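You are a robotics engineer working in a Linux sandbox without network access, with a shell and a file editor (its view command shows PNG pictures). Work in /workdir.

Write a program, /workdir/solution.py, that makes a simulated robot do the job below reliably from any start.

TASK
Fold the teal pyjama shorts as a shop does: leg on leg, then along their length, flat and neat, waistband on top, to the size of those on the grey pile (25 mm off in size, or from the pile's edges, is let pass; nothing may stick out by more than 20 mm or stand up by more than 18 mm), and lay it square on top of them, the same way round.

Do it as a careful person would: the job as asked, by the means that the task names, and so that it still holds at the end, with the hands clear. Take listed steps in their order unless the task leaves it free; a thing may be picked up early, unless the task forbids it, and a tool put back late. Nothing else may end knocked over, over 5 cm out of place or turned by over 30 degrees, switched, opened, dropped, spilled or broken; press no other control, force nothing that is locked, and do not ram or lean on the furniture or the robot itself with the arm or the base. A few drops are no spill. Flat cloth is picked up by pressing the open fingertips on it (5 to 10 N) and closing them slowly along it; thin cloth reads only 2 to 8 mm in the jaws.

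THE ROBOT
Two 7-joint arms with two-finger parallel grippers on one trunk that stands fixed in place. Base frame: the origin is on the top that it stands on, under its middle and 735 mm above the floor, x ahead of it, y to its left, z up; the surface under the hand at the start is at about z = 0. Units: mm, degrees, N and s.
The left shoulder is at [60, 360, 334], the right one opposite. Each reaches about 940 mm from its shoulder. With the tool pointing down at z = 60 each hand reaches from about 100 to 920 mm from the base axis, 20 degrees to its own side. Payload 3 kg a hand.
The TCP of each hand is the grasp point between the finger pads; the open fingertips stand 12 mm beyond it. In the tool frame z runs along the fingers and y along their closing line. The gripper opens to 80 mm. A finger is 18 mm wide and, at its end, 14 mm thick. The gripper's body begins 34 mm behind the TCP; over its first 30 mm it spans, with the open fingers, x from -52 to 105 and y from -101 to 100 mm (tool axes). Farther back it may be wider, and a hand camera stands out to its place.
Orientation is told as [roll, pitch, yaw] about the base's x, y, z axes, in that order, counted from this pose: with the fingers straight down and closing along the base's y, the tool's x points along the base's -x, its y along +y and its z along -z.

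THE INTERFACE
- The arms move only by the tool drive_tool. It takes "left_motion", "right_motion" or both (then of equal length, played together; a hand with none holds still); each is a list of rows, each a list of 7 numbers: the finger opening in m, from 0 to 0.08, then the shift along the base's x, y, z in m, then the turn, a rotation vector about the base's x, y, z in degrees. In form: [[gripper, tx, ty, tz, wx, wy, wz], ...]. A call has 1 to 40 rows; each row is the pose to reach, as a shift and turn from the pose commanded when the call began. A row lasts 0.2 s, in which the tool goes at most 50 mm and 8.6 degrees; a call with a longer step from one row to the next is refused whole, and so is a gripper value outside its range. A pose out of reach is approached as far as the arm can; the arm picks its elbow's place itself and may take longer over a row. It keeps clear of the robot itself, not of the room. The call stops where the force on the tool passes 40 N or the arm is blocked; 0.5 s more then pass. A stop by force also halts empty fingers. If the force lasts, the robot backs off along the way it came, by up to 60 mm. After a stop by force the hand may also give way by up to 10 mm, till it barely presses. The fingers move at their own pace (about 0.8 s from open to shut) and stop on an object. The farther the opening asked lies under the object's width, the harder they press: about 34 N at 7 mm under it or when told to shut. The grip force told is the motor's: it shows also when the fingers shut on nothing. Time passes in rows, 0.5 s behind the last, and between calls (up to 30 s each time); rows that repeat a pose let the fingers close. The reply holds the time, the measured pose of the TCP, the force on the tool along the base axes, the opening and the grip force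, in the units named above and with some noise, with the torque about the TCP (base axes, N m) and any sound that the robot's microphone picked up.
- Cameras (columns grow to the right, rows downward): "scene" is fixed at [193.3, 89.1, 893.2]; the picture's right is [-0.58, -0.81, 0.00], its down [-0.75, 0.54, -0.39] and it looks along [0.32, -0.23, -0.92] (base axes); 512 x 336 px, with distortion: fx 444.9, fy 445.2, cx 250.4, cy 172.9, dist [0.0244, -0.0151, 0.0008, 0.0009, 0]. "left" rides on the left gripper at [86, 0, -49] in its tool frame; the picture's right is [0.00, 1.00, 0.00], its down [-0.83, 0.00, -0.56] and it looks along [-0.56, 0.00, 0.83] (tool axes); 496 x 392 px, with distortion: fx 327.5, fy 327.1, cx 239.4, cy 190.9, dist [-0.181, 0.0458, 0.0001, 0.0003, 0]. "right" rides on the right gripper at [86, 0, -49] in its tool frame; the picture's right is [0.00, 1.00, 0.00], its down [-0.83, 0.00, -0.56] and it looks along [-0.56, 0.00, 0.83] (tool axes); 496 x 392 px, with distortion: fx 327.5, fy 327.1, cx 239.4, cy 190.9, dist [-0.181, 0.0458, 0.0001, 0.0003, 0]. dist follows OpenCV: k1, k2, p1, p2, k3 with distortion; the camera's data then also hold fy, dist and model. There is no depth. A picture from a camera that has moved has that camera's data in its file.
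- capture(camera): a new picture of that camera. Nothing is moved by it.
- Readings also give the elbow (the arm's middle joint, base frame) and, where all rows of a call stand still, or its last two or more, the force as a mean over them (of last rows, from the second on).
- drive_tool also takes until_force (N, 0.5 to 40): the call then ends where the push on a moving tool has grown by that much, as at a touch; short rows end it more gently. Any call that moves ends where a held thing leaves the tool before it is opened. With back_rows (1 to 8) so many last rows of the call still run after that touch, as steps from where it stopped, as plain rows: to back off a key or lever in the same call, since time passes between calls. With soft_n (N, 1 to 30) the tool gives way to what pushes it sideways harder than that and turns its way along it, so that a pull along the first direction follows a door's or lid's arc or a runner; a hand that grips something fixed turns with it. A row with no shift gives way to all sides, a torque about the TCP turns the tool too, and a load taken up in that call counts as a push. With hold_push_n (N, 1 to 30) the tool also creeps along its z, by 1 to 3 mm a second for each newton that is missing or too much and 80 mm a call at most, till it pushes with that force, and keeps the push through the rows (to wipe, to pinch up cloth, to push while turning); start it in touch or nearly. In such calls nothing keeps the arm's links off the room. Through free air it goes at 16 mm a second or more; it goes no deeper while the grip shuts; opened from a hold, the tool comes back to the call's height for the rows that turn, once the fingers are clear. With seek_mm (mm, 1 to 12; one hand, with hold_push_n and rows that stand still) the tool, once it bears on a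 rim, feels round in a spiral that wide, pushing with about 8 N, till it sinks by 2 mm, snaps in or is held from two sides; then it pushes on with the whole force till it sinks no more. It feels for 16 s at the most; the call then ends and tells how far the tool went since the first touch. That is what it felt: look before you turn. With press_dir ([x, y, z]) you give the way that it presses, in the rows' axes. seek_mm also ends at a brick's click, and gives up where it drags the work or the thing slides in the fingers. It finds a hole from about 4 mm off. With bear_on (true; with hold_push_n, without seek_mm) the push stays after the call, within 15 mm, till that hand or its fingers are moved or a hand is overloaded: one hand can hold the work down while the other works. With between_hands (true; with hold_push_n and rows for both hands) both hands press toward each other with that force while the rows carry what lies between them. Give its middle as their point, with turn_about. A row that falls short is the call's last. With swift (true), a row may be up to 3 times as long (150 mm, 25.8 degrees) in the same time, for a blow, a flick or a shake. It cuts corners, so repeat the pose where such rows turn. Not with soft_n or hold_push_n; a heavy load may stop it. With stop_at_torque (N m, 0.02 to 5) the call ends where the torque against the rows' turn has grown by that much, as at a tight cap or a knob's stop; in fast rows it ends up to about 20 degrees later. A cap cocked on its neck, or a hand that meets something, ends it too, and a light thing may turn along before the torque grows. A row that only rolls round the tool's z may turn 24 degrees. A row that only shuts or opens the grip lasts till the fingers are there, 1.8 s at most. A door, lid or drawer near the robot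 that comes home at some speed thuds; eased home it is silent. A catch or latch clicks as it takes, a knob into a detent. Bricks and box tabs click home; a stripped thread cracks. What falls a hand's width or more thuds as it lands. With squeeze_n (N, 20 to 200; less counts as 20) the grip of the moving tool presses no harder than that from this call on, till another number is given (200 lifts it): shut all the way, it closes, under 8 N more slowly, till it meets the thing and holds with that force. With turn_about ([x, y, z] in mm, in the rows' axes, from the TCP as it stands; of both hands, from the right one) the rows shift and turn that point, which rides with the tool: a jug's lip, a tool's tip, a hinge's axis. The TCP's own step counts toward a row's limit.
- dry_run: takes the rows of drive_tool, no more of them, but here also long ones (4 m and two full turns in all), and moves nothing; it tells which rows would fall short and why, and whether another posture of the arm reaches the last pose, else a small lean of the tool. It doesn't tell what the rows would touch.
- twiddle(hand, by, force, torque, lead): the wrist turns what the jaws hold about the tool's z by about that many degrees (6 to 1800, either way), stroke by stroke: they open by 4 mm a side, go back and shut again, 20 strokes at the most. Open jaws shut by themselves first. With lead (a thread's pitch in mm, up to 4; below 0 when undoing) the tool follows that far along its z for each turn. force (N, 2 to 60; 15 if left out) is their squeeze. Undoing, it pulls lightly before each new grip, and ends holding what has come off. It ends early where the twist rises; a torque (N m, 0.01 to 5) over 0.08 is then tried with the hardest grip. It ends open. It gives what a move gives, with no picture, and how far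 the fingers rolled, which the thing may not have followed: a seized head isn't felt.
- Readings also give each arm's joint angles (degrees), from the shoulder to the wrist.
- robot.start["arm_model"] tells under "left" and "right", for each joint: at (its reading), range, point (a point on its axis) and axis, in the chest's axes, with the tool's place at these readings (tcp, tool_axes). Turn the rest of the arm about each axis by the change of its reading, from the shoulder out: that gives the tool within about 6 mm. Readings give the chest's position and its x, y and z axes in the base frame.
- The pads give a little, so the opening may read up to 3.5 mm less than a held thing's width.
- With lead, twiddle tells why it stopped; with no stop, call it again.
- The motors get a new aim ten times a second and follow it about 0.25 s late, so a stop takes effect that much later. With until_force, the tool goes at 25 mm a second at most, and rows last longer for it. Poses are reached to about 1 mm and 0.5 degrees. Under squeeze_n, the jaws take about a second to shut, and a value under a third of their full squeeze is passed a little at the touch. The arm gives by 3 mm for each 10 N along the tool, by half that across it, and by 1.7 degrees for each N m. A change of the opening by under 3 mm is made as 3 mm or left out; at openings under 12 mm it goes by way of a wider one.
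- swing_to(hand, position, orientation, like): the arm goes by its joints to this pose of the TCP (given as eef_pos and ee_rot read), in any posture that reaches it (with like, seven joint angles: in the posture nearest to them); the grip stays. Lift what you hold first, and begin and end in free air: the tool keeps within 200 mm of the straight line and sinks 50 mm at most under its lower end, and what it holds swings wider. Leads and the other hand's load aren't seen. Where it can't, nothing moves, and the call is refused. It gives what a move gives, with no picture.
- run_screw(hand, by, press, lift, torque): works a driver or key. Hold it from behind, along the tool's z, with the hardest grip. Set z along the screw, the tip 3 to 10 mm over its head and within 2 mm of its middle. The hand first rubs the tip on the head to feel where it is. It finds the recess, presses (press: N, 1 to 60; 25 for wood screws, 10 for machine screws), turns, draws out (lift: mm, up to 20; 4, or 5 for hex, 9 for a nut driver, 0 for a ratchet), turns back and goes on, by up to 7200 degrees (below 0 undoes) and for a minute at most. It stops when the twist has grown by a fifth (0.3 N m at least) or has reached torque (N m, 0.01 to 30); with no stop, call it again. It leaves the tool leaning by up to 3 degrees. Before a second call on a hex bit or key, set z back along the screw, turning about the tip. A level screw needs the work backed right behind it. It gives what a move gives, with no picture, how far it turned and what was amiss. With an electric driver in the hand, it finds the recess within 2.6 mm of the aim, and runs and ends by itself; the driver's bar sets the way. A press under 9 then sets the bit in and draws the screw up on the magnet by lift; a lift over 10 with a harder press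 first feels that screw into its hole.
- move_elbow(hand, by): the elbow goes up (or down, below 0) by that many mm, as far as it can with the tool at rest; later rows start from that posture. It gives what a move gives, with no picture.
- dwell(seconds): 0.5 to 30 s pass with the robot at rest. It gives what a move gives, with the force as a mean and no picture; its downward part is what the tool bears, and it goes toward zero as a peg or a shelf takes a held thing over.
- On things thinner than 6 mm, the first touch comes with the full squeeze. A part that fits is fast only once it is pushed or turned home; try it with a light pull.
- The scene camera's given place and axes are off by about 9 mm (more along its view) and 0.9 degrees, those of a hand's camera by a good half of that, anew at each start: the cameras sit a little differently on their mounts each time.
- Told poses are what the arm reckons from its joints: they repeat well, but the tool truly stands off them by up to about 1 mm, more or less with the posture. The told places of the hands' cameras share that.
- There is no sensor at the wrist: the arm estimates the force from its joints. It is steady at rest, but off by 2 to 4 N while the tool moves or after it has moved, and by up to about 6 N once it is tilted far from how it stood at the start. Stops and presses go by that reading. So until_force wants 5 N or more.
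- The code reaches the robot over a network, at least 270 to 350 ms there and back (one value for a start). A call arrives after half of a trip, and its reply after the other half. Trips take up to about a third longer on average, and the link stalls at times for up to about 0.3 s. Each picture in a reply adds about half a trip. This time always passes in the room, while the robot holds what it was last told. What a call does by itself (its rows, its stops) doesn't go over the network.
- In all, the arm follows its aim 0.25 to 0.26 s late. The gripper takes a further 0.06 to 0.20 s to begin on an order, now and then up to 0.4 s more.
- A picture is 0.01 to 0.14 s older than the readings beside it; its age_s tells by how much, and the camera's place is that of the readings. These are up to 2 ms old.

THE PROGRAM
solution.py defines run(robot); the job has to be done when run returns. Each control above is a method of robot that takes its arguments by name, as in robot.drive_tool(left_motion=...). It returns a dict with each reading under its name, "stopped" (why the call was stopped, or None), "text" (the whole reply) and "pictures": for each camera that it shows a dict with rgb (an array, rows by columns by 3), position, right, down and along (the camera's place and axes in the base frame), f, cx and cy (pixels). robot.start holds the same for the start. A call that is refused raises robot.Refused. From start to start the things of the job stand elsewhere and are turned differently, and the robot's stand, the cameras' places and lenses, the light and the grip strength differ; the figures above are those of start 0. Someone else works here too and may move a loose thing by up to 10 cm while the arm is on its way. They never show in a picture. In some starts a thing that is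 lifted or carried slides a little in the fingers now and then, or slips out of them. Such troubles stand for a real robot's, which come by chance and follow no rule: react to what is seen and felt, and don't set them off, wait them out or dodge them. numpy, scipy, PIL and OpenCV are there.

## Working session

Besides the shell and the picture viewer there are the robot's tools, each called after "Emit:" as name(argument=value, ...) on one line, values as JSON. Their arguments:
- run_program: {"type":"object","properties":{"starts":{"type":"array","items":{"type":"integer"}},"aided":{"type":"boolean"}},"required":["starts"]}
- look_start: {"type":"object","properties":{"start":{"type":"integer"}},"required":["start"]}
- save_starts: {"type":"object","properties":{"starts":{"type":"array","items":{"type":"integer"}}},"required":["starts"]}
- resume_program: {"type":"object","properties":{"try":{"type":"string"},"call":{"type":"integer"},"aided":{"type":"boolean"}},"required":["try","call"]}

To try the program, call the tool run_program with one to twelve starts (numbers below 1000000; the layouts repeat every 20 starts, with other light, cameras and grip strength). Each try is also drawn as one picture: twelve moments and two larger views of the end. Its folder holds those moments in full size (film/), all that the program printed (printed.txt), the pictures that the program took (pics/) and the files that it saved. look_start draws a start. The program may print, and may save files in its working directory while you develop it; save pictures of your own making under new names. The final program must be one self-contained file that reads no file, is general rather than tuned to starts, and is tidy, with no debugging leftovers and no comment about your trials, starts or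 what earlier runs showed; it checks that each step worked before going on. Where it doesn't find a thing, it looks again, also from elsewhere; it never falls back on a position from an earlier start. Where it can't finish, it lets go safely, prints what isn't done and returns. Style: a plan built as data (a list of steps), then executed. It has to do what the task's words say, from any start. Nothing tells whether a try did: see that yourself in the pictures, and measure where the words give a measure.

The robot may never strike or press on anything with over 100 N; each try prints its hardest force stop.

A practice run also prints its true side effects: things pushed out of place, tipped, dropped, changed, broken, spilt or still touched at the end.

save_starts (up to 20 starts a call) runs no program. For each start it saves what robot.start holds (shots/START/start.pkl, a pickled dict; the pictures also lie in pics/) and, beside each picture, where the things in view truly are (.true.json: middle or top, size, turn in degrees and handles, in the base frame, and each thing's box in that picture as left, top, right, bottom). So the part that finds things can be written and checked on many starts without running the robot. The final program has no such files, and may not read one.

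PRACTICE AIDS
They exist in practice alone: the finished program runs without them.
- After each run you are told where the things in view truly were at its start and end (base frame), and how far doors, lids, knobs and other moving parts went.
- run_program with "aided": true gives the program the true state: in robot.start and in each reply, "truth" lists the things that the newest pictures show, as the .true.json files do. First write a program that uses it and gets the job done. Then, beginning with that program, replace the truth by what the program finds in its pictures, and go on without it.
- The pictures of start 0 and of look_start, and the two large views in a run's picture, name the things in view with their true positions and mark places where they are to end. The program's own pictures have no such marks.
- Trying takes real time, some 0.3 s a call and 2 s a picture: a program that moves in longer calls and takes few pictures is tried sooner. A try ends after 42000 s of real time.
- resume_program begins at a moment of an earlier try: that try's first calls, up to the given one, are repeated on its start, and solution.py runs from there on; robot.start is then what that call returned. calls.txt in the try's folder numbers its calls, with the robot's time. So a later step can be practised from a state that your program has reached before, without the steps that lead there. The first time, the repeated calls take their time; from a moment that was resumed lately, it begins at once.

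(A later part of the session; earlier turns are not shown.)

```bash
cd /workdir && cat src/a_motion.py && cat src/c_job.py
```

```text
"""Fold the teal shorts leg on leg, then across, and lay them on the grey pile.

Lengths are in mm and angles in degrees, in the base frame. On a garment, u runs
from the waistband along the legs and v runs to the left.
"""
import re
from collections import namedtuple
from itertools import permutations, product

import cv2
import numpy as np
from scipy.ndimage import map_coordinates
from scipy.optimize import least_squares
from scipy.spatial import cKDTree
from scipy.spatial.transform import Rotation
from scipy.stats import theilslopes

HANDS = ("left", "right")
SIDE = {"left": 1, "right": -1}
UP = np.array([0.0, 0.0, 1.0])

TIP = 12.0              # fingertips beyond the TCP
FINGER_THICK = 14.0
FINGER_WIDE = 18.0
OPEN = 80.0
CAMERA = np.array([-86.0, 0.0, 49.0])   # hand camera from the TCP, hand unturned
SHOULDER = (60.0, 360.0)
ELBOW_OUT = 430.0
ROW_SHIFT = 48.0
ROW_TURN = 7.5
MAX_ROWS = 40

Pose = namedtuple("Pose", "tip rot grip")   # the point between the fingertips, turn, opening


class Failed(Exception):
    """A step did not come out as it should."""


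class Moved(Failed):
    """The shorts are not where they were last seen."""


# ---------------------------------------------------------------- geometry

def turn(roll=0.0, pitch=0.0, yaw=0.0):
    return Rotation.from_euler("xyz", [roll, pitch, yaw], degrees=True)


def blend(a, b, t):
    swing = (b.rot * a.rot.inv()).as_rotvec()
    return Pose(a.tip + (b.tip - a.tip) * t, Rotation.from_rotvec(swing * t) * a.rot,
                a.grip + (b.grip - a.grip) * t)


def rows_between(a, b, shift, degrees):
    return max(np.linalg.norm(b.tip - a.tip) / shift, np.degrees((b.rot * a.rot.inv()).magnitude()) / degrees)


def shifted(pose, by):
    return pose._replace(tip=pose.tip + by)


def lowest(pose):
    """Height of the fingers' lowest corner."""
    return pose.tip[2] - np.abs(pose.rot.as_matrix()[2, :2]) @ [FINGER_WIDE / 2, FINGER_THICK + pose.grip / 2]


def resting(pose, z):
    return shifted(pose, (z - lowest(pose)) * UP)


def camera_pose(place, yaw):
    """The pose that has the hand's camera at `place`, looking down."""
    rot = turn(0, 24, yaw)
    return Pose(place - rot.apply(CAMERA + TIP * UP), rot, OPEN)


class Frame(namedtuple("Frame", "origin yaw")):
    """Axes u, v lying on the table."""

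    def way(self, u, v, z=0.0):
        return turn(yaw=self.yaw).apply([u, v, z])

    def point(self, u, v, z=0.0):
        return np.r_[self.origin, 0.0] + self.way(u, v, z)

    def at(self, u, v, yaw=0.0):
        return Frame(self.point(u, v)[:2], self.yaw + yaw)

    def local(self, xy):
        return (np.asarray(xy)[..., :2] - self.origin) @ turn(yaw=self.yaw).as_matrix()[:2, :2]


# ---------------------------------------------------------------- the arms

class Arms:
    """Moves the hands through absolute poses and keeps the newest readings."""

    def __init__(self, robot):
        self.robot = robot
        self.now = robot.start
        self.grip = {h: min(OPEN, self.width(h)) for h in HANDS}

    def width(self, hand):
        return self.now[hand + "_width"]

    def pose(self, hand):
        rot = turn(*self.now[hand + "_ee_rot"])
        return Pose(self.now[hand + "_eef_pos"] - rot.apply(TIP * UP), rot, self.grip[hand])

    def rows(self, hand, poses):
        tcp, back = np.array(self.now[hand + "_eef_pos"]), self.pose(hand).rot.inv()
        return [np.r_[np.clip(p.grip, 0, OPEN) / 1000, (p.tip + p.rot.apply(TIP * UP) - tcp) / 1000,
                      (p.rot * back).as_rotvec(degrees=True)].tolist() for p in poses]

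    def reaches(self, **paths):
        reply = self.robot.dry_run(**{h + "_motion": self.rows(h, p) for h, p in paths.items()})
        return "fall short" not in reply["text"]

    def play(self, paths, **options):
        """One row for each pose. Returns what cut the move short, or None.

        Cloth that settles in the jaws also ends a call; the move then goes on, and the steps check their grip."""
        while all(paths.values()):
            lead = int(max(rows_between(self.pose(h), p[0], ROW_SHIFT, ROW_TURN + 1) for h, p in paths.items()))
            paths = {h: [blend(self.pose(h), p[0], k / (lead + 1)) for k in range(1, lead + 1)] + p for h, p in paths.items()}
            self.now = self.robot.drive_tool(**{h + "_motion": self.rows(h, p[:MAX_ROWS]) for h, p in paths.items()}, **options)
            stop = self.now["stopped"] or ""
            row = re.search(r"row (\d+)", stop)
            done = max(1, int(row.group(1))) if row else MAX_ROWS
            self.grip.update({h: p[:done][-1].grip for h, p in paths.items()})
            if stop and "left the tool" not in stop:
                return stop
            if "out of reach" in self.now["text"]:
                return "a pose is out of reach"
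            paths = {h: p[done:] for h, p in paths.items()}
        return None

    def move(self, pace=40.0, ease=False, **ways):
        """Take the hands through their waypoints together, at about `pace` mm a row."""
        ways = {h: [self.pose(h)] + ([w] if isinstance(w, Pose) else list(w)) for h, w in ways.items()}
        cost = np.max([[max(rows_between(a, b, pace, ROW_TURN), abs(b.grip - a.grip) / pace, 1e-3)
                        for a, b in zip(w, w[1:])] for w in ways.values()], axis=0)
        marks = np.r_[0, np.cumsum(cost)]
        ramp = np.arange(1, 7) / 7 if ease else []
        steps = np.r_[ramp, np.ones(max(1, int(np.ceil(marks[-1])) - len(ramp))), ramp[::-1]]
        places = np.interp(np.cumsum(steps) / steps.sum() * marks[-1], marks, np.arange(len(marks)))
        legs = np.minimum(places.astype(int), len(cost) - 1)
        trouble = self.play({h: [blend(w[i], w[i + 1], s - i) for i, s in zip(legs, places)]
                             for h, w in ways.items()})
        if trouble and any(np.linalg.norm(self.pose(h).tip - w[-1].tip) > 6 for h, w in ways.items()):
            raise Failed(trouble)

    def travel(self, hand, pose):
        """Take a free hand to a pose high over the table, by a swing if its posture doesn't lead there."""
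        if self.reaches(**{hand: [pose]}):
            return self.move(**{hand: pose})
        angles = pose.rot.as_euler("xyz", degrees=True)
        bearing = np.degrees(np.arctan2(SHOULDER[1] - SIDE[hand] * pose.tip[1], pose.tip[0] - SHOULDER[0]))
        like = np.array([bearing, 10, 0, 115, 0, 55, bearing + SIDE[hand] * angles[2]])
        self.now = self.robot.swing_to(hand=hand, position=(pose.tip + pose.rot.apply(TIP * UP)).tolist(),
                                       orientation=angles.tolist(), like=like.tolist())

    def feel(self, hand, reach):
        """Lower a hand slowly, by `reach` at most, and give the height of what it meets."""
        pose = self.pose(hand)
        if not self.play({hand: [shifted(pose, -down * UP) for down in np.arange(1.0, reach)]}, until_force=7):
            raise Failed(f"the {hand} hand finds nothing under it")
        return lowest(self.pose(hand)._replace(grip=self.width(hand)))

    def raise_elbows(self):
        """Bring back an elbow that has drifted out to the side, where it could meet the room."""
        for hand in HANDS:
            if self.now[hand + "_elbow"][1] * SIDE[hand] > ELBOW_OUT:
                self.now = self.robot.move_elbow(hand=hand, by=150)


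# ---------------------------------------------------------------- the job

K = dict(po=70, pl=30, no=60, ni=17, dur=6, dug=26, way=44, over=44, nose=36, back=26, lay_z=21, drag_z=16, pat=7.5,
         short_waist=14, short_hem=31, bow=0.35, taut=3)
TRIES = 3
WORKPLACE = Frame(np.array([450.0, -70.0]), 0.0)    # where the search for the shorts begins
SURVEY = [(-110, 220, 470, -20), (0, 270, 500, 65), (150, 220, 470, 150)]   # u, v, z, yaw of either camera
PILE_SEARCH = [(490, 490), (400, 620), (620, 400), (450, 250)]
CLOTH_Z = 11.0          # rough height of the spread cloth, till the hand has felt it
PILE_Z = 30.0           # likewise for the pile
LEG_THICK = 2.8         # one leg, as a fingertip feels it
HELD = 1.2              # the jaws read more than this with cloth in them
HOVER = 70.0
BRUSH = 13.0            # fingertips this high turn a standing edge over and don't drag flat cloth
LEAN = 35.0
OFF_LIMIT = 25.0
OUT_LIMIT = 20.0


class Bite(namedtuple("Bite", "edge side depth gap rise")):
    """A pinch at a cloth's edge. The inner finger stays `depth` inside it, `rise` over the support;
    the outer one starts `gap` outside, toward `side` of v, and skims the support as it closes."""

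    def pose(self, shut, z):
        grip = (self.depth + self.gap) * (1 - shut)
        tilt = np.degrees(np.arcsin(self.rise / (FINGER_THICK + max(grip, 10))))
        pose = Pose(self.edge.point(0, -self.side * (self.depth - max(grip, 5) / 2)),
                    turn(-self.side * tilt, 0, self.edge.yaw), max(grip, 5))
        return resting(pose, z)._replace(grip=grip)


class Job:
    def __init__(self, robot):
        self.robot = robot
        self.arms = Arms(robot)
        self.mounts = {h: np.zeros(6) for h in HANDS}
        self.board_z, self.pile_z = CLOTH_Z - LEG_THICK, PILE_Z
        self.shorts = self.pile = None      # their frames
        self.spread = self.seen = None      # outlines in the shorts' frame: at first, and as last seen
        self.folded = None                  # outline of the shorts in the pile's frame
        self.length = self.size = None      # of the spread shorts, of the pile
        self.fold_line = None               # u of the second fold
        self.corners = {}                   # the pinches for the first fold
        self.span = None                    # between the hands on the fold line
        self.rest = None                    # what the left hand has to draw alone
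        self.just_seen = False

    # ------------------------------------------------------------ looking

    def view(self, hand):
        return View(self.robot.capture(camera=hand)["pictures"][hand], self.mounts[hand])

    def look(self, **poses):
        self.arms.move(**poses)
        return [self.view(h) for h in poses]

    def look_down(self, hand, place, yaw):
        self.arms.travel(hand, camera_pose(place, yaw))
        return [self.view(hand)]

    def see_whole(self, what, finder, views, z):
        """The patch that `finder` picks out, with more views from over it for as long as it is cut off."""
        patch = finder(views, z)
        for step, yaw in (((-15, -60), 0), ((60, 60), -90), ((-80, 0), -45)):
            if patch.whole:
                break
            middle = patch.outline.mean(axis=0) if patch.found else views[0].told_place[:2]
            views = views + self.look_down("left", np.r_[middle + step, 540], yaw)
            patch = finder(views, z)
        if not patch.whole:
            raise Failed(f"{what} can't be seen whole")
        return patch.outline

    def see_shorts(self):
        frame = self.shorts
        views = self.look_down("right", frame.point(self.length / 2, -260, 480), 65)
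        views += self.look_down("left", frame.point(self.length / 2, 170, 560), -90)
        return self.see_whole("the shorts", teal_patch, views, self.board_z + 7)

    def hover(self, **poses):
        """Stop over the poses, and make sure from there that the shorts still lie as they were seen."""
        known = cKDTree(self.seen)
        for view in self.look(**{h: resting(p, self.board_z + HOVER) for h, p in poses.items()}):
            border = view.teal_border()
            border = border[view.clear(border)]
            gaps = known.query(self.shorts.local(view.unproject(border, self.board_z + 7)))[0] if len(border) else [99]
            print(" hv%.0f" % np.percentile(gaps, 80), end="", file=OUT)
            if np.percentile(gaps, 80) > 12 and not self.just_seen:
                raise Moved("the shorts keep being moved")
        self.just_seen = False

    def find_again(self):
        self.rise(200)
        self.shorts = follow(self.shorts, self.seen, self.see_shorts())
        self.just_seen = True

    # ------------------------------------------------------------ handling

    def rise(self, z):
        poses = {h: self.arms.pose(h) for h in HANDS}
        self.arms.play({h: [shifted(p, max(0, z - p.tip[2]) * UP)] for h, p in poses.items()})

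    def check_grip(self, *hands):
        for hand in hands:
            if self.arms.width(hand) < HELD:
                raise Failed(f"the cloth has slipped out of the {hand} hand")

    def scoop(self, **bites):
        """Pinch edges from the hover, a little deeper after each miss."""
        arms = self.arms
        for _ in range(TRIES):
            arms.move(pace=25, **{h: b._replace(rise=b.rise + 2).pose(0, self.board_z + 3) for h, b in bites.items()})
            floors = {h: arms.feel(h, 12) for h in bites}
            shuts = np.linspace(0, 1, int(min(b.depth + b.gap for b in bites.values()) / 3.4) + 1)
            paths = {h: [b.pose(shut, floors[h] + 0.4) for shut in shuts] for h, b in bites.items()}
            if arms.play(paths):
                arms.move(pace=4, **{h: p[-1] for h, p in paths.items()})
            bites = {h: b._replace(depth=b.depth + 4) for h, b in bites.items() if arms.width(h) < HELD}
            if not bites:
                return
            print(" RETRY", *bites, end="", file=OUT)
            arms.move(**{h: [shifted(arms.pose(h), 5 * UP)._replace(grip=25), b.pose(0, self.board_z + 40)]
                         for h, b in bites.items()})
        raise Failed("the fingers don't get hold of the edge")

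    def ridge_pose(self, inset, grip):
        """Fingers before and behind the fold line, `inset` inside the left leg's side seam."""
        place = self.shorts.point(self.fold_line, edge_at(self.spread, self.fold_line, 1) - inset)
        return Pose(place, turn(yaw=self.shorts.yaw - 90), grip)

    def nip(self, pose):
        """Press the left fingertips on the cloth and gather it between them."""
        arms = self.arms
        arms.move(pace=25, left=resting(pose, self.board_z + 9))
        felt = arms.feel("left", 20)
        pose = arms.pose("left")
        grips = np.r_[[pose.grip] * 3, np.arange(pose.grip, 0, -3.5), 0]
        if arms.play({"left": [pose._replace(grip=g) for g in grips]}, hold_push_n=8, press_dir=[0, 0, -1]):
            arms.move(pace=4, left=shifted(pose, -2 * UP)._replace(grip=0))
        return felt

    def bar(self, frame, u, v, z, lean, laid=0.0):
        """Poses of both hands with the fold line stretched between them; `laid` runs to 1 as it comes down."""
        return {"right": Pose(frame.point(u, v, z), turn(lean, 0, frame.yaw), 0),
                "left": Pose(frame.point(u + 10 * laid, v + self.span, z - 10 * (1 - laid)),
                             turn(0, 30 * laid, frame.yaw) * turn(yaw=-90), 0)}

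    def can_carry(self, bars):
        return self.arms.reaches(**{h: [b[h] for b in bars] for h in HANDS})

    def carry(self, bars, pace):
        self.arms.move(pace=pace, ease=True, **{h: [b[h] for b in bars] for h in HANDS})
        self.check_grip(*HANDS)

    def pat(self, spots, yaw):
        arms, pile, low = self.arms, self.pile, K["pat"]
        for spot in spots:
            path = [Pose(pile.point(*spot, self.pile_z + z), turn(yaw=pile.yaw + yaw), 36)
                    for z in (50, 50, low + 10, low + 2, low, low, 50)]
            if arms.reaches(left=path):
                if arms.play({"left": path}):
                    arms.play({"left": path[-1:]})
            else:
                print(" skip", round(spot[0]), end="", file=OUT)

    # ------------------------------------------------------------ the steps

    def find_shorts(self):
        views, middle = [], WORKPLACE
        for _ in range(TRIES):
            for u, v, z, yaw in SURVEY:
                views += self.look(**{h: camera_pose(middle.point(u, SIDE[h] * v, z), -SIDE[h] * yaw) for h in HANDS})
            calibrate(views, list(self.mounts.values()), CLOTH_Z)
            patch = teal_patch(views, CLOTH_Z)
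            if patch.whole:
                break
            middle = middle.at(*(np.clip(middle.local(patch.outline.mean(axis=0)), -50, 50) if patch.found else (0, 100)))
        else:
            raise Failed("the teal shorts can't be seen whole")
        self.shorts, misfit = mirror_frame(patch.outline)
        print(" sym%.1f" % misfit, end="", file=OUT)
        if misfit > 12:
            raise Failed("the teal shorts don't lie spread out")
        self.spread = self.seen = self.shorts.local(patch.outline)
        self.length = self.spread[:, 0].max()

    def find_pile(self):
        places = PILE_SEARCH if self.pile is None else [self.pile.point(*self.size / 2)[:2]] + PILE_SEARCH
        views = []
        for place in places:
            views += self.look_down("left", np.r_[place, 560], -90)
            if grey_patch(views, self.pile_z).found:
                break
        outline = self.see_whole("the grey pile", grey_patch, views, self.pile_z - 2)
        self.pile = folded_frame(outline)
        self.size = self.pile.local(outline).max(axis=0)
        print(" size", I(self.size), end="", file=OUT)
        if abs(self.size[1] - self.spread[:, 1].max()) > 40 or not 0.45 < self.size[0] / self.length < 0.7:
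            raise Failed("what looks like the pile is not of the size of folded shorts")

    def feel_pile(self):
        above = Pose(self.pile.point(*self.size / 2, self.pile_z + 120), turn(yaw=self.pile.yaw - 90), 30)
        self.arms.move(left=[above, resting(above, self.pile_z + 14)])
        self.pile_z = self.arms.feel("left", 38)
        self.arms.move(left=above)

    def raise_ridge(self):
        """A pinch from above takes only the upper leg, unless the lower one stands up under it."""
        arms, frame = self.arms, self.shorts
        self.fold_line = self.size[0] + 2 - K["dur"]
        pose = self.ridge_pose(12, K["po"])
        arms.travel("right", Pose(frame.point(self.length - 80, -280, 330), turn(yaw=60), OPEN))
        self.hover(left=pose)
        for _ in range(TRIES):
            self.board_z = self.nip(pose) - LEG_THICK
            low = arms.pose("left")
            arms.move(pace=12, left=[shifted(low, K["pl"] * UP), shifted(low, 11 * UP)])
            held = arms.width("left") > HELD
            print(" w", arms.width("left"), end="", file=OUT)
            arms.move(pace=8, left=shifted(low, 15 * UP)._replace(grip=24))
            arms.move(pace=25, left=shifted(low, 85 * UP)._replace(grip=24))
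            if held:
                return
            arms.move(left=resting(pose, self.board_z + HOVER))
        raise Failed("the fingers don't gather the cloth")

    def pinch_corners(self):
        arms, frame = self.arms, self.shorts

        def bite(u, yaw, rise):
            return Bite(frame.at(u, edge_at(self.spread, u, -1), yaw), 1 if yaw else -1, 28, 7, rise)

        def in_reach(choice):
            return arms.reaches(left=[shifted(choice.pose(0, self.board_z + z), frame.way(-8, 0)) for z in (110, 0)])

        arms.move(left=Pose(frame.point(140, -60, 260), turn(yaw=frame.yaw - 90), OPEN))
        waist = next(filter(in_reach, (bite(u, yaw, 3.6) for u in range(25, 100, 10) for yaw in (0, -180))), None)
        if waist is None:
            raise Failed("the left hand doesn't reach the waistband's right end")
        self.corners = {"left": waist, "right": bite(self.length - 45, 0, 2.0)}
        arms.move(left=arms.pose("left")._replace(rot=waist.pose(0, 0).rot))
        self.hover(**{h: b.pose(0, 0) for h, b in self.corners.items()})
        self.scoop(**self.corners)

    def arc(self, hand, roll, pitch, short, ahead):
        """A hand's way over the middle line with its corner, then out from under the edge and up."""
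        frame, start, edge = self.shorts, self.arms.pose(hand), self.corners[hand].edge
        place = frame.point(frame.local(edge.origin)[0] + ahead, -frame.local(start.tip)[1] - short)
        end = resting(Pose(place, turn(roll) * turn(0, pitch, edge.yaw), 0), self.board_z + 10)
        rise = 0.44 * np.linalg.norm(end.tip - start.tip)
        over = [shifted(blend(start, end, (1 - np.cos(a)) / 2), rise * np.sin(a) * UP)
                for a in np.linspace(0, np.pi, 29)[1:]]
        loose = resting(end._replace(grip=16), self.board_z + 10)
        wiped = shifted(loose, frame.way(0, 30, -2))
        return over + [blend(a, b, t) for a, b in ((end, loose), (loose, wiped), (wiped, shifted(wiped, 50 * UP)))
                       for t in (0.25, 0.5, 0.75, 1)]

    def fold_legs(self):
        arms, frame = self.arms, self.shorts
        for roll, pitch in product((-30, -20, -10, 0), (-32, -20)):
            paths = {"left": self.arc("left", roll, 0, K["short_waist"], 0), "right": self.arc("right", 10, pitch, K["short_hem"], 10)}
            if arms.reaches(**paths):
                break
        print("", roll, pitch, end="", file=OUT)
        for first, last in ((0, 2), (2, 28), (28, 32), (32, 36), (36, 40)):
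            arms.play({h: p[first:last] for h, p in paths.items()})
        arms.move(right=Pose(frame.point(self.length - 100, -150, 330), turn(), OPEN))
        arms.play({"left": [shifted(arms.pose("left"), frame.way(30, -75, 75))]})

    def smooth_edge(self):
        arms, frame = self.arms, self.shorts
        rot = turn(yaw=frame.yaw - 90)
        arms.travel("left", resting(self.ridge_pose(80, OPEN), 180))
        for u in (self.fold_line, self.length - 45):
            stroke = ((-130, HOVER), (-120, BRUSH), (-100, BRUSH), (20, BRUSH), (30, HOVER))
            arms.move(pace=25, left=[Pose(frame.point(u, edge_at(self.spread, u, 1) + v, self.board_z + z), rot, OPEN)
                                     for v, z in stroke])
        arms.raise_elbows()

    def check_half(self):
        self.seen = self.shorts.local(self.see_shorts())

    def take_fold_line(self):
        arms, frame = self.arms, self.shorts
        u = self.size[0] + 2 - K["dug"]
        bite, pose = Bite(frame.at(u, edge_at(self.seen, u, -1)), -1, 34, 12, 6.0), self.ridge_pose(K["ni"], K["no"])
        self.hover(left=pose, right=bite.pose(0, 0))
        self.scoop(right=bite)
        under = np.array([pose.tip + frame.way(a, b) for a in (-10, 0, 10) for b in (0, 5, 10)])[:, :2]
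        for _ in range(TRIES):
            self.nip(pose)
            (u, v), (_, far) = (frame.local(arms.pose(h).tip) for h in ("right", "left"))
            self.span = far - v + K["taut"]
            arms.move(pace=15, **self.bar(frame, u, v, self.board_z + 63, 8))
            share = self.view("left").teal_share(under, self.board_z + 4)
            print(" under %.1f" % share, end="", file=OUT)
            if arms.width("left") > HELD and (share < 0.5 or arms.width("left") > 5.5):
                return
            arms.move(pace=15, left=[resting(pose._replace(grip=grip), self.board_z + 35) for grip in (0, pose.grip)])
        raise Failed("the left hand doesn't get both legs")

    def lift(self):
        frame, top = self.shorts, self.pile_z + self.fold_line + 18
        u, v = frame.local(self.arms.pose("right").tip)
        self.carry([self.bar(frame, u, v, top - 90, 10), self.bar(frame, u, v + 20, top, LEAN)], pace=25)
        self.arms.raise_elbows()

    def lay(self):
        """Trail the hanging halves onto the pile, as far as the right hand reaches."""
        pile, hang, top = self.pile, self.size[0] + 2 - K["nose"], self.pile_z + self.fold_line + 18
        v, way = K["over"], np.array([np.cos(np.radians(K["way"])), np.sin(np.radians(K["way"]))])
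        short = next((s for s in range(0, 240, 8)
                      if self.can_carry([self.bar(pile.at(*(8 - s) * way), hang, v, self.pile_z + K["lay_z"], LEAN, 1)])), None)
        if short is None:
            raise Failed("the pile is out of reach")
        self.rest, frame = pile.way(*short * way), pile.at(*-short * way)
        for u in range(-K["back"], 100, 10):
            if self.can_carry([self.bar(frame, a, v, z, LEAN) for a, z in ((120, top), (u - 6, top), (u - 6, top - 40))]):
                break
        print(" D", short, u, end="", file=OUT)
        self.carry([self.bar(frame, u + 70, v - 60, top, LEAN), self.bar(frame, u, v, top, LEAN)], pace=22)
        self.robot.dwell(seconds=1.0)
        bars = []
        for t in np.linspace(0, 1, 9):
            ahead, down = (t + K["bow"] * (f - t) for f in (np.sin(t * np.pi / 2), 1 - np.cos(t * np.pi / 2)))
            z = np.interp(down, [0, 1], [top - 40, self.pile_z + K["lay_z"]])
            bars.append(self.bar(frame, u + (hang - u) * ahead, v, z, LEAN, down))
        self.carry(bars, pace=22)

    def draw_home(self):
        arms, pile = self.arms, self.pile
        pose = arms.pose("right")._replace(grip=36)
        arms.move(pace=12, right=shifted(pose, pile.way(0, -12, 4)))
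        arms.move(pace=18, right=shifted(pose, pile.way(0, -65, 42)))
        self.view("left")
        low = shifted(arms.pose("left"), (K["drag_z"] - K["lay_z"]) * UP)
        arms.move(pace=10, left=[low, shifted(low, self.rest)])
        pose = arms.pose("left")._replace(grip=24)
        arms.move(pace=8, left=shifted(pose, 6 * UP))
        arms.move(pace=12, left=shifted(pose, pile.way(45, 0, 6)))
        arms.move(left=shifted(arms.pose("left"), 150 * UP), right=Pose(self.shorts.point(300, -100, 250), turn(), OPEN))

    def check_pile(self):
        views = self.look_down("left", self.pile.point(*self.size / 2, 560), 0)
        self.folded = self.pile.local(self.see_whole("the folded shorts", teal_patch, views, self.pile_z + 10))

    def pat_folds(self):
        folded = self.folded
        near, far = folded[:, 0].min(), folded[:, 0].max()
        across = np.linspace(edge_at(folded, far - 35, 1) - 30, edge_at(folded, far - 35, -1) + 30, 8)
        self.pat([(edge_at(folded, v, 1, axis=0) - 10, v) for v in across], 0)
        self.pat([(u, edge_at(folded, u, -1) + 10) for u in np.linspace(far - 40, edge_at(folded, across[-1], -1, axis=0) + 32, 7)], -90)

    def pat_seams(self):
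        folded = self.folded
        near, far = folded[:, 0].min(), folded[:, 0].max()
        hem = edge_at(folded, folded[:, 1].max() - 25, -1, axis=0)
        waist = edge_at(folded, near + 30, 1) - edge_at(self.spread, 30, 1)
        self.pat([(u, edge_at(folded, u, 1) - 14) for u in np.linspace(hem + 32, far - 45, 4)]
                 + [(u, edge_at(self.spread, u - near, 1) + waist - 14) for u in np.linspace(far - 60, near + 32, 4)], -90)


PLAN = [Job.find_shorts, Job.find_pile, Job.feel_pile, Job.raise_ridge, Job.pinch_corners, Job.fold_legs, Job.smooth_edge,
        Job.check_half, Job.find_pile, Job.take_fold_line, Job.lift, Job.lay, Job.draw_home, Job.check_pile,
        Job.pat_folds, Job.pat_seams, Job.check_pile]
```

```bash
cd /workdir && cat src/b_vision.py && cat src/dev.py && cat build.py mock.py
```

```text
# ---------------------------------------------------------------- seeing

MAP_CORNER = np.array([60.0, -700.0])   # the table is mapped at 1 mm a cell from here
MAP_SIZE = (840, 1560)
CLEAR_SLOPE = 0.21                      # lower in a hand's picture, its fingers are in the way
MOUNT_DOUBT = np.r_[[4.0] * 3, [np.radians(0.5)] * 3]
TEAL = 0.10


def tealness(rgb):
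    return (rgb[..., 1] - rgb[..., 0]) / (rgb[..., 1] + rgb[..., 0] + 10)


def blueness(rgb):
    return (rgb[..., 2] - rgb[..., 0]) / (rgb[..., 2] + rgb[..., 0] + 10)


def biggest_outline(mask):
    """Border cells (column, row) of the mask's largest patch, thin links cut."""
    mask = cv2.morphologyEx(mask.astype(np.uint8), cv2.MORPH_OPEN, np.ones((5, 5), np.uint8))
    borders = cv2.findContours(mask, cv2.RETR_EXTERNAL, cv2.CHAIN_APPROX_NONE)[0]
    return max(borders, key=cv2.contourArea)[:, 0] if borders else np.zeros((0, 2), np.int32)


class View:
    """A hand camera's picture. `mount` is that camera's shift and turn off its told place."""

    def __init__(self, picture, mount):
        self.rgb = cv2.GaussianBlur(picture["rgb"].astype(np.float32), (0, 0), 0.8)
        self.mount = mount
        self.told_place = np.array(picture["position"], float)
        self.told_axes = np.array([picture["right"], picture["down"], picture["along"]], float)
        self.focal = np.array([picture["f"], picture.get("fy", picture["f"])])
        self.middle = np.array([picture["cx"], picture["cy"]])
        self.dist = np.array(picture.get("dist", np.zeros(5)), float)

    def camera(self):
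        return (self.told_place + self.mount[:3] @ self.told_axes,
                Rotation.from_rotvec(self.mount[3:]).as_matrix() @ self.told_axes)

    def clear(self, pixels, margin=3):
        limit = [self.rgb.shape[1], self.middle[1] + CLEAR_SLOPE * self.focal[1]]
        return np.all((pixels > margin) & (pixels < np.subtract(limit, margin + 1)), axis=-1)

    def project(self, xy, z):
        place, axes = self.camera()
        ray = (xy - place[:2]) @ axes[:, :2].T + (z - place[2]) * axes[:, 2]
        x, y = (np.clip(ray[..., i] / np.maximum(ray[..., 2], 1), -1.5, 1.5) for i in (0, 1))
        k1, k2, p1, p2, k3 = self.dist
        r = x * x + y * y
        gain = 1 + r * (k1 + r * (k2 + r * k3)) + 2 * (p1 * y + p2 * x)
        return np.stack([x * gain + p2 * r, y * gain + p1 * r], axis=-1) * self.focal + self.middle

    def unproject(self, pixels, z):
        place, axes = self.camera()
        flat = cv2.undistortPointsIter(((pixels - self.middle) / self.focal)[:, None], np.eye(3), self.dist,
                                       None, None, (cv2.TERM_CRITERIA_COUNT, 15, 0))[:, 0]
        rays = flat @ axes[:2] + axes[2]
        return place[:2] + rays[:, :2] * (z - place[2]) / rays[:, 2:]

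    def teal_border(self):
        return biggest_outline(tealness(self.rgb) > TEAL)

    def teal_share(self, xy, z):
        """Which share of these points shows teal cloth."""
        return float(np.mean(map_coordinates(tealness(self.rgb), self.project(xy, z).T[::-1], order=1) > TEAL))


def calibrate(views, mounts, z):
    """Adjust the mounts so that all views agree on the outline of the teal cloth at height z."""
    edges, fields = {}, {}
    for view in views:
        border = view.teal_border()
        if view.clear(border).sum() > 100:
            inside = cv2.fillPoly(np.zeros(view.rgb.shape[:2], np.uint8), [border], 1)
            inner, outer = (cv2.distanceTransform(m, cv2.DIST_L2, cv2.DIST_MASK_PRECISE) for m in (inside, 1 - inside))
            edges[view] = border[view.clear(border)][::3]
            fields[view] = cv2.GaussianBlur(outer - inner + inside, (0, 0), 1.0).astype(float)
    pairs = [(a, b, b.clear(b.project(a.unproject(edges[a], z), z), margin=20)) for a, b in permutations(edges, 2)]

    def misfit(values):
        for mount, value in zip(mounts, values.reshape(-1, 6)):
            mount[:] = value * MOUNT_DOUBT
        points = {view: view.unproject(edge, z) for view, edge in edges.items()}
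        gaps = [map_coordinates(fields[b], b.project(points[a][shared], z).T[::-1], order=1, mode="nearest")
                for a, b, shared in pairs]
        return np.concatenate([3 * values] + [gap / (1 + gap ** 2) ** 0.25 for gap in gaps])

    misfit(least_squares(misfit, np.zeros(6 * len(mounts)), max_nfev=30).x)


def table_map(views, z):
    """The plane at height z from above, each cell mostly from the view that looks straightest at it."""
    cells = np.moveaxis(np.indices(MAP_SIZE), 0, -1) + MAP_CORNER
    total, weights = np.zeros(MAP_SIZE + (3,)), np.zeros(MAP_SIZE)
    for view in views:
        place, pixels = view.camera()[0], view.project(cells, z)
        weight = view.clear(pixels) / (1 + np.sum((cells - place[:2]) ** 2, axis=-1) / (place[2] - z) ** 2) ** 8
        total += weight[..., None] * cv2.remap(view.rgb, pixels.astype(np.float32), None, cv2.INTER_LINEAR)
        weights += weight
    return (total / np.maximum(weights, 1e-30)[..., None]).astype(np.float32), weights > 0


class Patch:
    """The largest patch of a mask on the table map."""

    def __init__(self, mask, seen):
        border = biggest_outline(mask)
        self.area = cv2.contourArea(border) if len(border) else 0.0
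        self.outline = border[:, ::-1] + MAP_CORNER
        well_seen = cv2.erode(seen.astype(np.uint8), np.ones((9, 9), np.uint8))
        self.found = self.area > 100 ** 2
        self.whole = self.found and bool(well_seen[border[:, 1], border[:, 0]].all())


def teal_patch(views, z):
    rgb, seen = table_map(views, z)
    return Patch(tealness(rgb) > TEAL, seen)


def grey_patch(views, z):
    """The lit top of the pile: the widest stretch of the coolest grey, which wood and floor lack."""
    rgb, seen = table_map(views, z)
    rgb = cv2.GaussianBlur(rgb, (0, 0), 1.0)
    blue, light = cv2.medianBlur(blueness(rgb), 5), rgb.mean(axis=-1)
    grey = seen & (np.abs(tealness(rgb)) < 0.08) & (np.abs(blue) < 0.2)
    wide = cv2.erode(grey.astype(np.uint8), np.ones((121, 121), np.uint8), borderValue=0) > 0
    seed = np.unravel_index(np.argmax(np.where(wide, cv2.blur(blue, (121, 121)), -1)), MAP_SIZE)
    own_blue, own_light = (cv2.blur(layer, (121, 121))[seed] for layer in (blue, light))
    alike = grey & (blue > own_blue - 0.04) & (light > 0.68 * own_light) & wide.any()
    core = cv2.erode(alike.astype(np.uint8), np.ones((7, 7), np.uint8))
    return Patch(cv2.dilate(core, np.ones((15, 15), np.uint8)), seen)   # colours bleed across the rim


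def mirror_frame(outline):
    """Axes of the spread shorts: from the middle of the waist edge along their line of symmetry."""
    tree, middle = cKDTree(outline), outline.mean(axis=0)

    def misfit(values):
        frame = Frame(middle + [0, values[0]], values[1])
        mirrored = outline[::6] - 2 * frame.local(outline[::6])[:, 1:] * frame.way(0, 1)[:2]
        return tree.query(mirrored)[0]

    fit = min((least_squares(misfit, [1.0, yaw], loss="soft_l1") for yaw in (-20.0, 1.0, 20.0)), key=lambda f: f.cost)
    frame = Frame(middle + [0, fit.x[0]], fit.x[1])
    u = frame.local(outline)[:, 0]
    return frame.at(np.median(u[u < u.min() + 20]), 0), float(np.mean(fit.fun))


def follow(frame, known, outline):
    """The frame in which `outline` lies as the points `known` lay in `frame`."""
    tree, middle = cKDTree(known), known.mean(axis=0)

    def placed(values):
        turned = Frame(outline.mean(axis=0) + values[:2], frame.yaw + values[2])
        return turned.at(*-middle)

    return placed(least_squares(lambda values: tree.query(placed(values).local(outline[::6]))[0],
                                np.ones(3), loss="soft_l1").x)


def edge_at(points, station, side, axis=1):
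    """How far an outline reaches to the low (-1) or high (1) side of an axis, at a station on the other axis."""
    off = np.abs(points[:, 1 - axis] - station)
    return side * np.max(side * points[off < off.min() + 3, axis])


def folded_frame(outline):
    """Axes of folded shorts: from the corner where the waist edge meets the long fold."""
    frame = Frame(np.zeros(2), (cv2.minAreaRect(outline.astype(np.float32))[2] + 45) % 90 - 45)
    local = frame.local(outline)
    stations = local[:, 1].min() + 20 + np.arange(0, np.ptp(local[:, 1]) / 2, 4)
    slope = theilslopes([edge_at(local, v, -1, axis=0) for v in stations], stations)[0]
    frame = frame._replace(yaw=frame.yaw - np.degrees(np.arctan(slope)))
    return frame.at(*frame.local(outline).min(axis=0))


# ---- dev harness
import pickle, sys, traceback
def tr(o):
    for t in o.get('truth') or []:
        if 'teal' in t['name']: return t
def I(a): return ' '.join(','.join('%.0f'%x for x in r) for r in np.atleast_2d(a))
class Spy:
    def __init__(s,r): s.r=r; s.start=r.start; s.Refused=r.Refused; s.log=open('log.txt','w'); s.truth=None; s.n=0; s.step=''; s.all=None
    def __getattr__(s,name):
        def f(**k):
            o=getattr(s.r,name)(**k)
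            s.n+=1
            if name=='capture':
                s.truth=tr(o) or s.truth; s.all=o.get('truth')
                if tr(o): print(s.n,s.step,'cap',k['camera'],I(s.truth['own_corners']),'top',s.truth['top_z'],file=s.log)
            elif name=='dry_run': print('   dry',o['text'][:200].replace('\n',' '),file=s.log)
            else:
                print(s.n,s.step,name,'t',o['clock'],(o['stopped'] or '')[:90],*['| %s %.0f %.0f %.1f r %.0f %.0f %.0f f %.0f %.0f %.0f w %.1f e %.0f'%(h[0],*o[h+'_eef_pos'],*o[h+'_ee_rot'],*o[h+'_contact_force'],o[h+'_width'],o[h+'_elbow'][1]) for h in HANDS],file=s.log)
                if o['stopped'] and 'until_force' not in k and not('held thing' in o['stopped'] and s.step[:4] in('pinc','take','rais')): print('  STOP',s.n,s.step,o['stopped'][15:52],end='',file=OUT)
                if 'out of reach' in o['text'] and name!='move_elbow': i=o['text'].index('out of reach'); print('  REACH',s.n,s.step,o['text'][i-11:i]+o['text'][i+48:i+110].replace('\n',' '),file=OUT)
            s.log.flush(); OUT.flush()
            return o
        return f
def run(robot):
    global OUT
    OUT=open('out.txt','w')
    r=Spy(robot); j=Job(r)
    lay=min(LAYOUTS,key=lambda n:np.linalg.norm(np.subtract(LAYOUTS[n],robot.start['left_eef_pos']))) if STATE is None else STATE['lay']
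    K.update(VARY.get('all',{})); K.update(VARY.get(lay,{})); print(VARY.get(lay,''),end='',file=OUT)
    if STATE: j.__dict__.update(STATE['job']); j.arms.grip=STATE['grip']
    try:
      for k,st in enumerate(PLAN):
        if STATE and k<=STATE['k']: continue
        if k>LAST: break
        r.step=name=st.__name__
        try: st(j)
        except Moved: print(' MOVED',name,end='',file=OUT); j.find_again(); st(j)
        t=r.truth
        pickle.dump(dict(k=k,lay=lay,n=r.n,grip=j.arms.grip,job={a:(('F',*b) if isinstance(b,Frame) else b) for a,b in j.__dict__.items() if a not in('robot','arms')}),open('state%d.pkl'%k,'wb'))
        if name in('pinch_corners','take_fold_line','lay'): print('',name[:4],r.n,*[j.arms.width(h) for h in HANDS],end='',file=OUT)
        if name in('lift','lay','pat_folds'): r.capture(camera='left'); t=r.truth
        if not t: continue
        if name=='pat_folds': print(' top',t['top_z'],end='',file=OUT)
        if name in('lay','draw_home'): print(' n',I(j.pile.local(t['neck']+j.rest)),end='',file=OUT)
        if name=='check_half':
            c=j.shorts.local(t['own_corners']); print(' half',r.n,I(c),'fold',I([edge_at(j.seen,u,-1) for u in(25,250)]),file=OUT)
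        if name=='check_pile':
            c=j.pile.local(t['own_corners']); print('\n  pile',r.n,'box',I([j.folded.min(0),j.folded.max(0)]),*(('c',I(c)) if k<14 else ('z',I(np.array(t['own_corners']+[t['neck']])[:,2]))),'n',I(j.pile.local(t['neck'])),'top',t['top_z'],end='',file=OUT)
    except Exception as e: print(' EXC',r.step,r.n,repr(e),[f.lineno for f in traceback.extract_tb(e.__traceback__)],file=OUT)
    OUT.close()
import sys,pickle,base64
# usage: build.py "VARY dict" [last step] [state file]
s=''.join(open('src/'+f).read() for f in('a_motion.py','b_vision.py','c_job.py','dev.py'))
L={n:list(pickle.load(open(f'shots/{n}/start.pkl','rb'))['left_eef_pos']) for n in range(20)}
s+='\nLAYOUTS=%r\nVARY=%s\nLAST=%s\nSTATE=None\n'%({n:[float(x) for x in v] for n,v in L.items()},sys.argv[1] if len(sys.argv)>1 else '{}',sys.argv[2] if len(sys.argv)>2 else 99)
if len(sys.argv)>3:
    s+='import base64\nSTATE=pickle.loads(base64.b64decode(%r))\nSTATE["job"]={a:(Frame(*b[1:]) if isinstance(b,tuple) and isinstance(b[0],str) else b) for a,b in STATE["job"].items()}\n'%base64.b64encode(open(sys.argv[3],'rb').read())
open('solution.py','w').write(s)
import glob,sys,pickle
exec(open('src/a_motion.py').read()+open('src/b_vision.py').read()+open('src/c_job.py').read())
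from kin2 import fk,go
from k3 import truth
K.update(eval('dict(%s)'%(sys.argv[2] if len(sys.argv)>2 else '')))
class Mock:
    def __init__(s,n):
        s.start=pickle.load(open(f'shots/{n}/start.pkl','rb')); s.q={h:np.array(s.start[h+'_joint angles']) for h in HANDS}; s.w={h:80 for h in HANDS}; s.log=[]; s.t=0; s.start=s.reply()
    def reply(s,text=''):
        o=dict(stopped=None,text=text,clock=s.t)
        for h in HANDS:
            T,Rm,P,_=fk(h,s.q[h]); o[h+'_eef_pos']=T; o[h+'_ee_rot']=Rotation.from_matrix(Rm).as_euler('xyz',degrees=True); o[h+'_width']=max(s.w[h],5); o[h+'_joint angles']=s.q[h]; o[h+'_elbow']=P[3]; o[h+'_contact_force']=np.zeros(3)
        return o
    def drive_tool(s,dry=False,**k):
        bad=0
        if 'until_force' in k: k={a:(b[:3] if len(b)<13 else b[:6] if len(b)<22 else b[:13]) if 'motion' in a else b for a,b in k.items()}
        for h in HANDS:
            if h+'_motion' not in k: continue
            T,Rm,_,_=fk(h,s.q[h]); q=s.q[h]; prev=np.zeros(7)
            for r in np.array(k[h+'_motion']):
                if not dry: assert np.linalg.norm(r[1:4]-prev[1:4])<.05 and (Rotation.from_rotvec(r[4:],degrees=True)*Rotation.from_rotvec(prev[4:],degrees=True).inv()).magnitude()<.15,(r,prev)
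                prev=r; q,e=go(h,q,T+r[1:4]*1000,Rotation.from_rotvec(r[4:],degrees=True)*Rotation.from_matrix(Rm)); bad=max(bad,e)
                if not dry: s.log.append((h,q,e,fk(h,q)[2]))
            if not dry: s.q[h]=q; s.w[h]=r[0]*1000; n=len(k[h+'_motion'])
        if not dry: s.t+=n*.2+.85
        o=s.reply('fall short' if bad>2 and dry else '')
        if 'until_force' in k: o['stopped']='touch'
        return o
    def dry_run(s,**k): return s.drive_tool(dry=True,**k)
    def move_elbow(s,**k): return s.reply()
    def capture(s,**k): return s.reply()
    def swing_to(s,hand,position,orientation,like):
        s.q[hand]=go(hand,np.array(like),np.array(position),turn(*orientation))[0]; return s.reply()
    def dwell(s,**k): return s.reply()
def poly(F,pts):
    P=np.array([F.point(*p)[:2] for p in pts]); return np.concatenate([np.linspace(a,b,int(np.linalg.norm(a-b))+1) for a,b in zip(P,np.roll(P,-1,0))])
side=[(0,196),(45,198),(150,255),(250,283),(300,288),(310,300),(481,317),(481,35),(290,12),(287,0)]
class Pt:
    def __init__(s,o): s.outline=o; s.found=s.whole=True; s.area=cv2.contourArea(o.astype('f4'))
class FV:
    def __init__(s,j): s.j=j
    def teal_border(s): return np.zeros((5,2))
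    def clear(s,b): return np.ones(5,bool)
    def unproject(s,b,z): return np.array([s.j.shorts.point(*p)[:2] for p in s.j.seen[:5]])
    def teal_share(s,*a): return 0
ALL={}; OUT=open('mock.txt','w')
for n in eval(sys.argv[1]):
    T=truth(n); F=Frame(np.array(T['teal pyjama shorts']['neck'][:2]),T['pressing board']['yaw']-90.)
    if 'folded grey shorts' not in T: continue
    g=T['folded grey shorts']; G=Frame(np.array(g['centre'][:2]),g['yaw']-90.); G=G._replace(origin=G.point(-139,-158)[:2])
    fo=poly(G,[(0,0),(278,0),(278,285),(75,315),(75,215),(45,198),(0,198)])
    r=Mock(n); j=Job(r); Job.view=lambda s,h:FV(j); I=str; calibrate=lambda *a:None
    teal_patch=lambda v,z:Pt(poly(F,side+[(a,-b) for a,b in side[::-1]]) if z==11 else poly(F,side+[(0,0)]) if z<20 else fo); grey_patch=lambda v,z:Pt(fo)
    print('\n',n,end='',file=OUT)
    for k,st in enumerate(PLAN):
        r.log=[]; st(j); ALL.setdefault((k,st.__name__),[]).extend(r.log)
for (k,name),log in ALL.items():
    o=''
    for h in HANDS:
        L=[l for l in log if l[0]==h]
        if L:
            Q=np.array([l[1] for l in L]); rg=np.array([[-164,164],[-99,99],[-164,164],[6,174],[-164,164],[-33,179],[-209,119]]); m=np.minimum(Q-rg[:,0],rg[:,1]-Q).min(0)
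            o+=' | %s err %.0f ey %.0f lim j%d %.0f j6 %.0f'%(h[0],max(l[2] for l in L),max(SIDE[h]*l[3][3,1] for l in L),m.argmin()+1,m.min(),Q[:,5].min())
    print('%-14s'%name,o)
```

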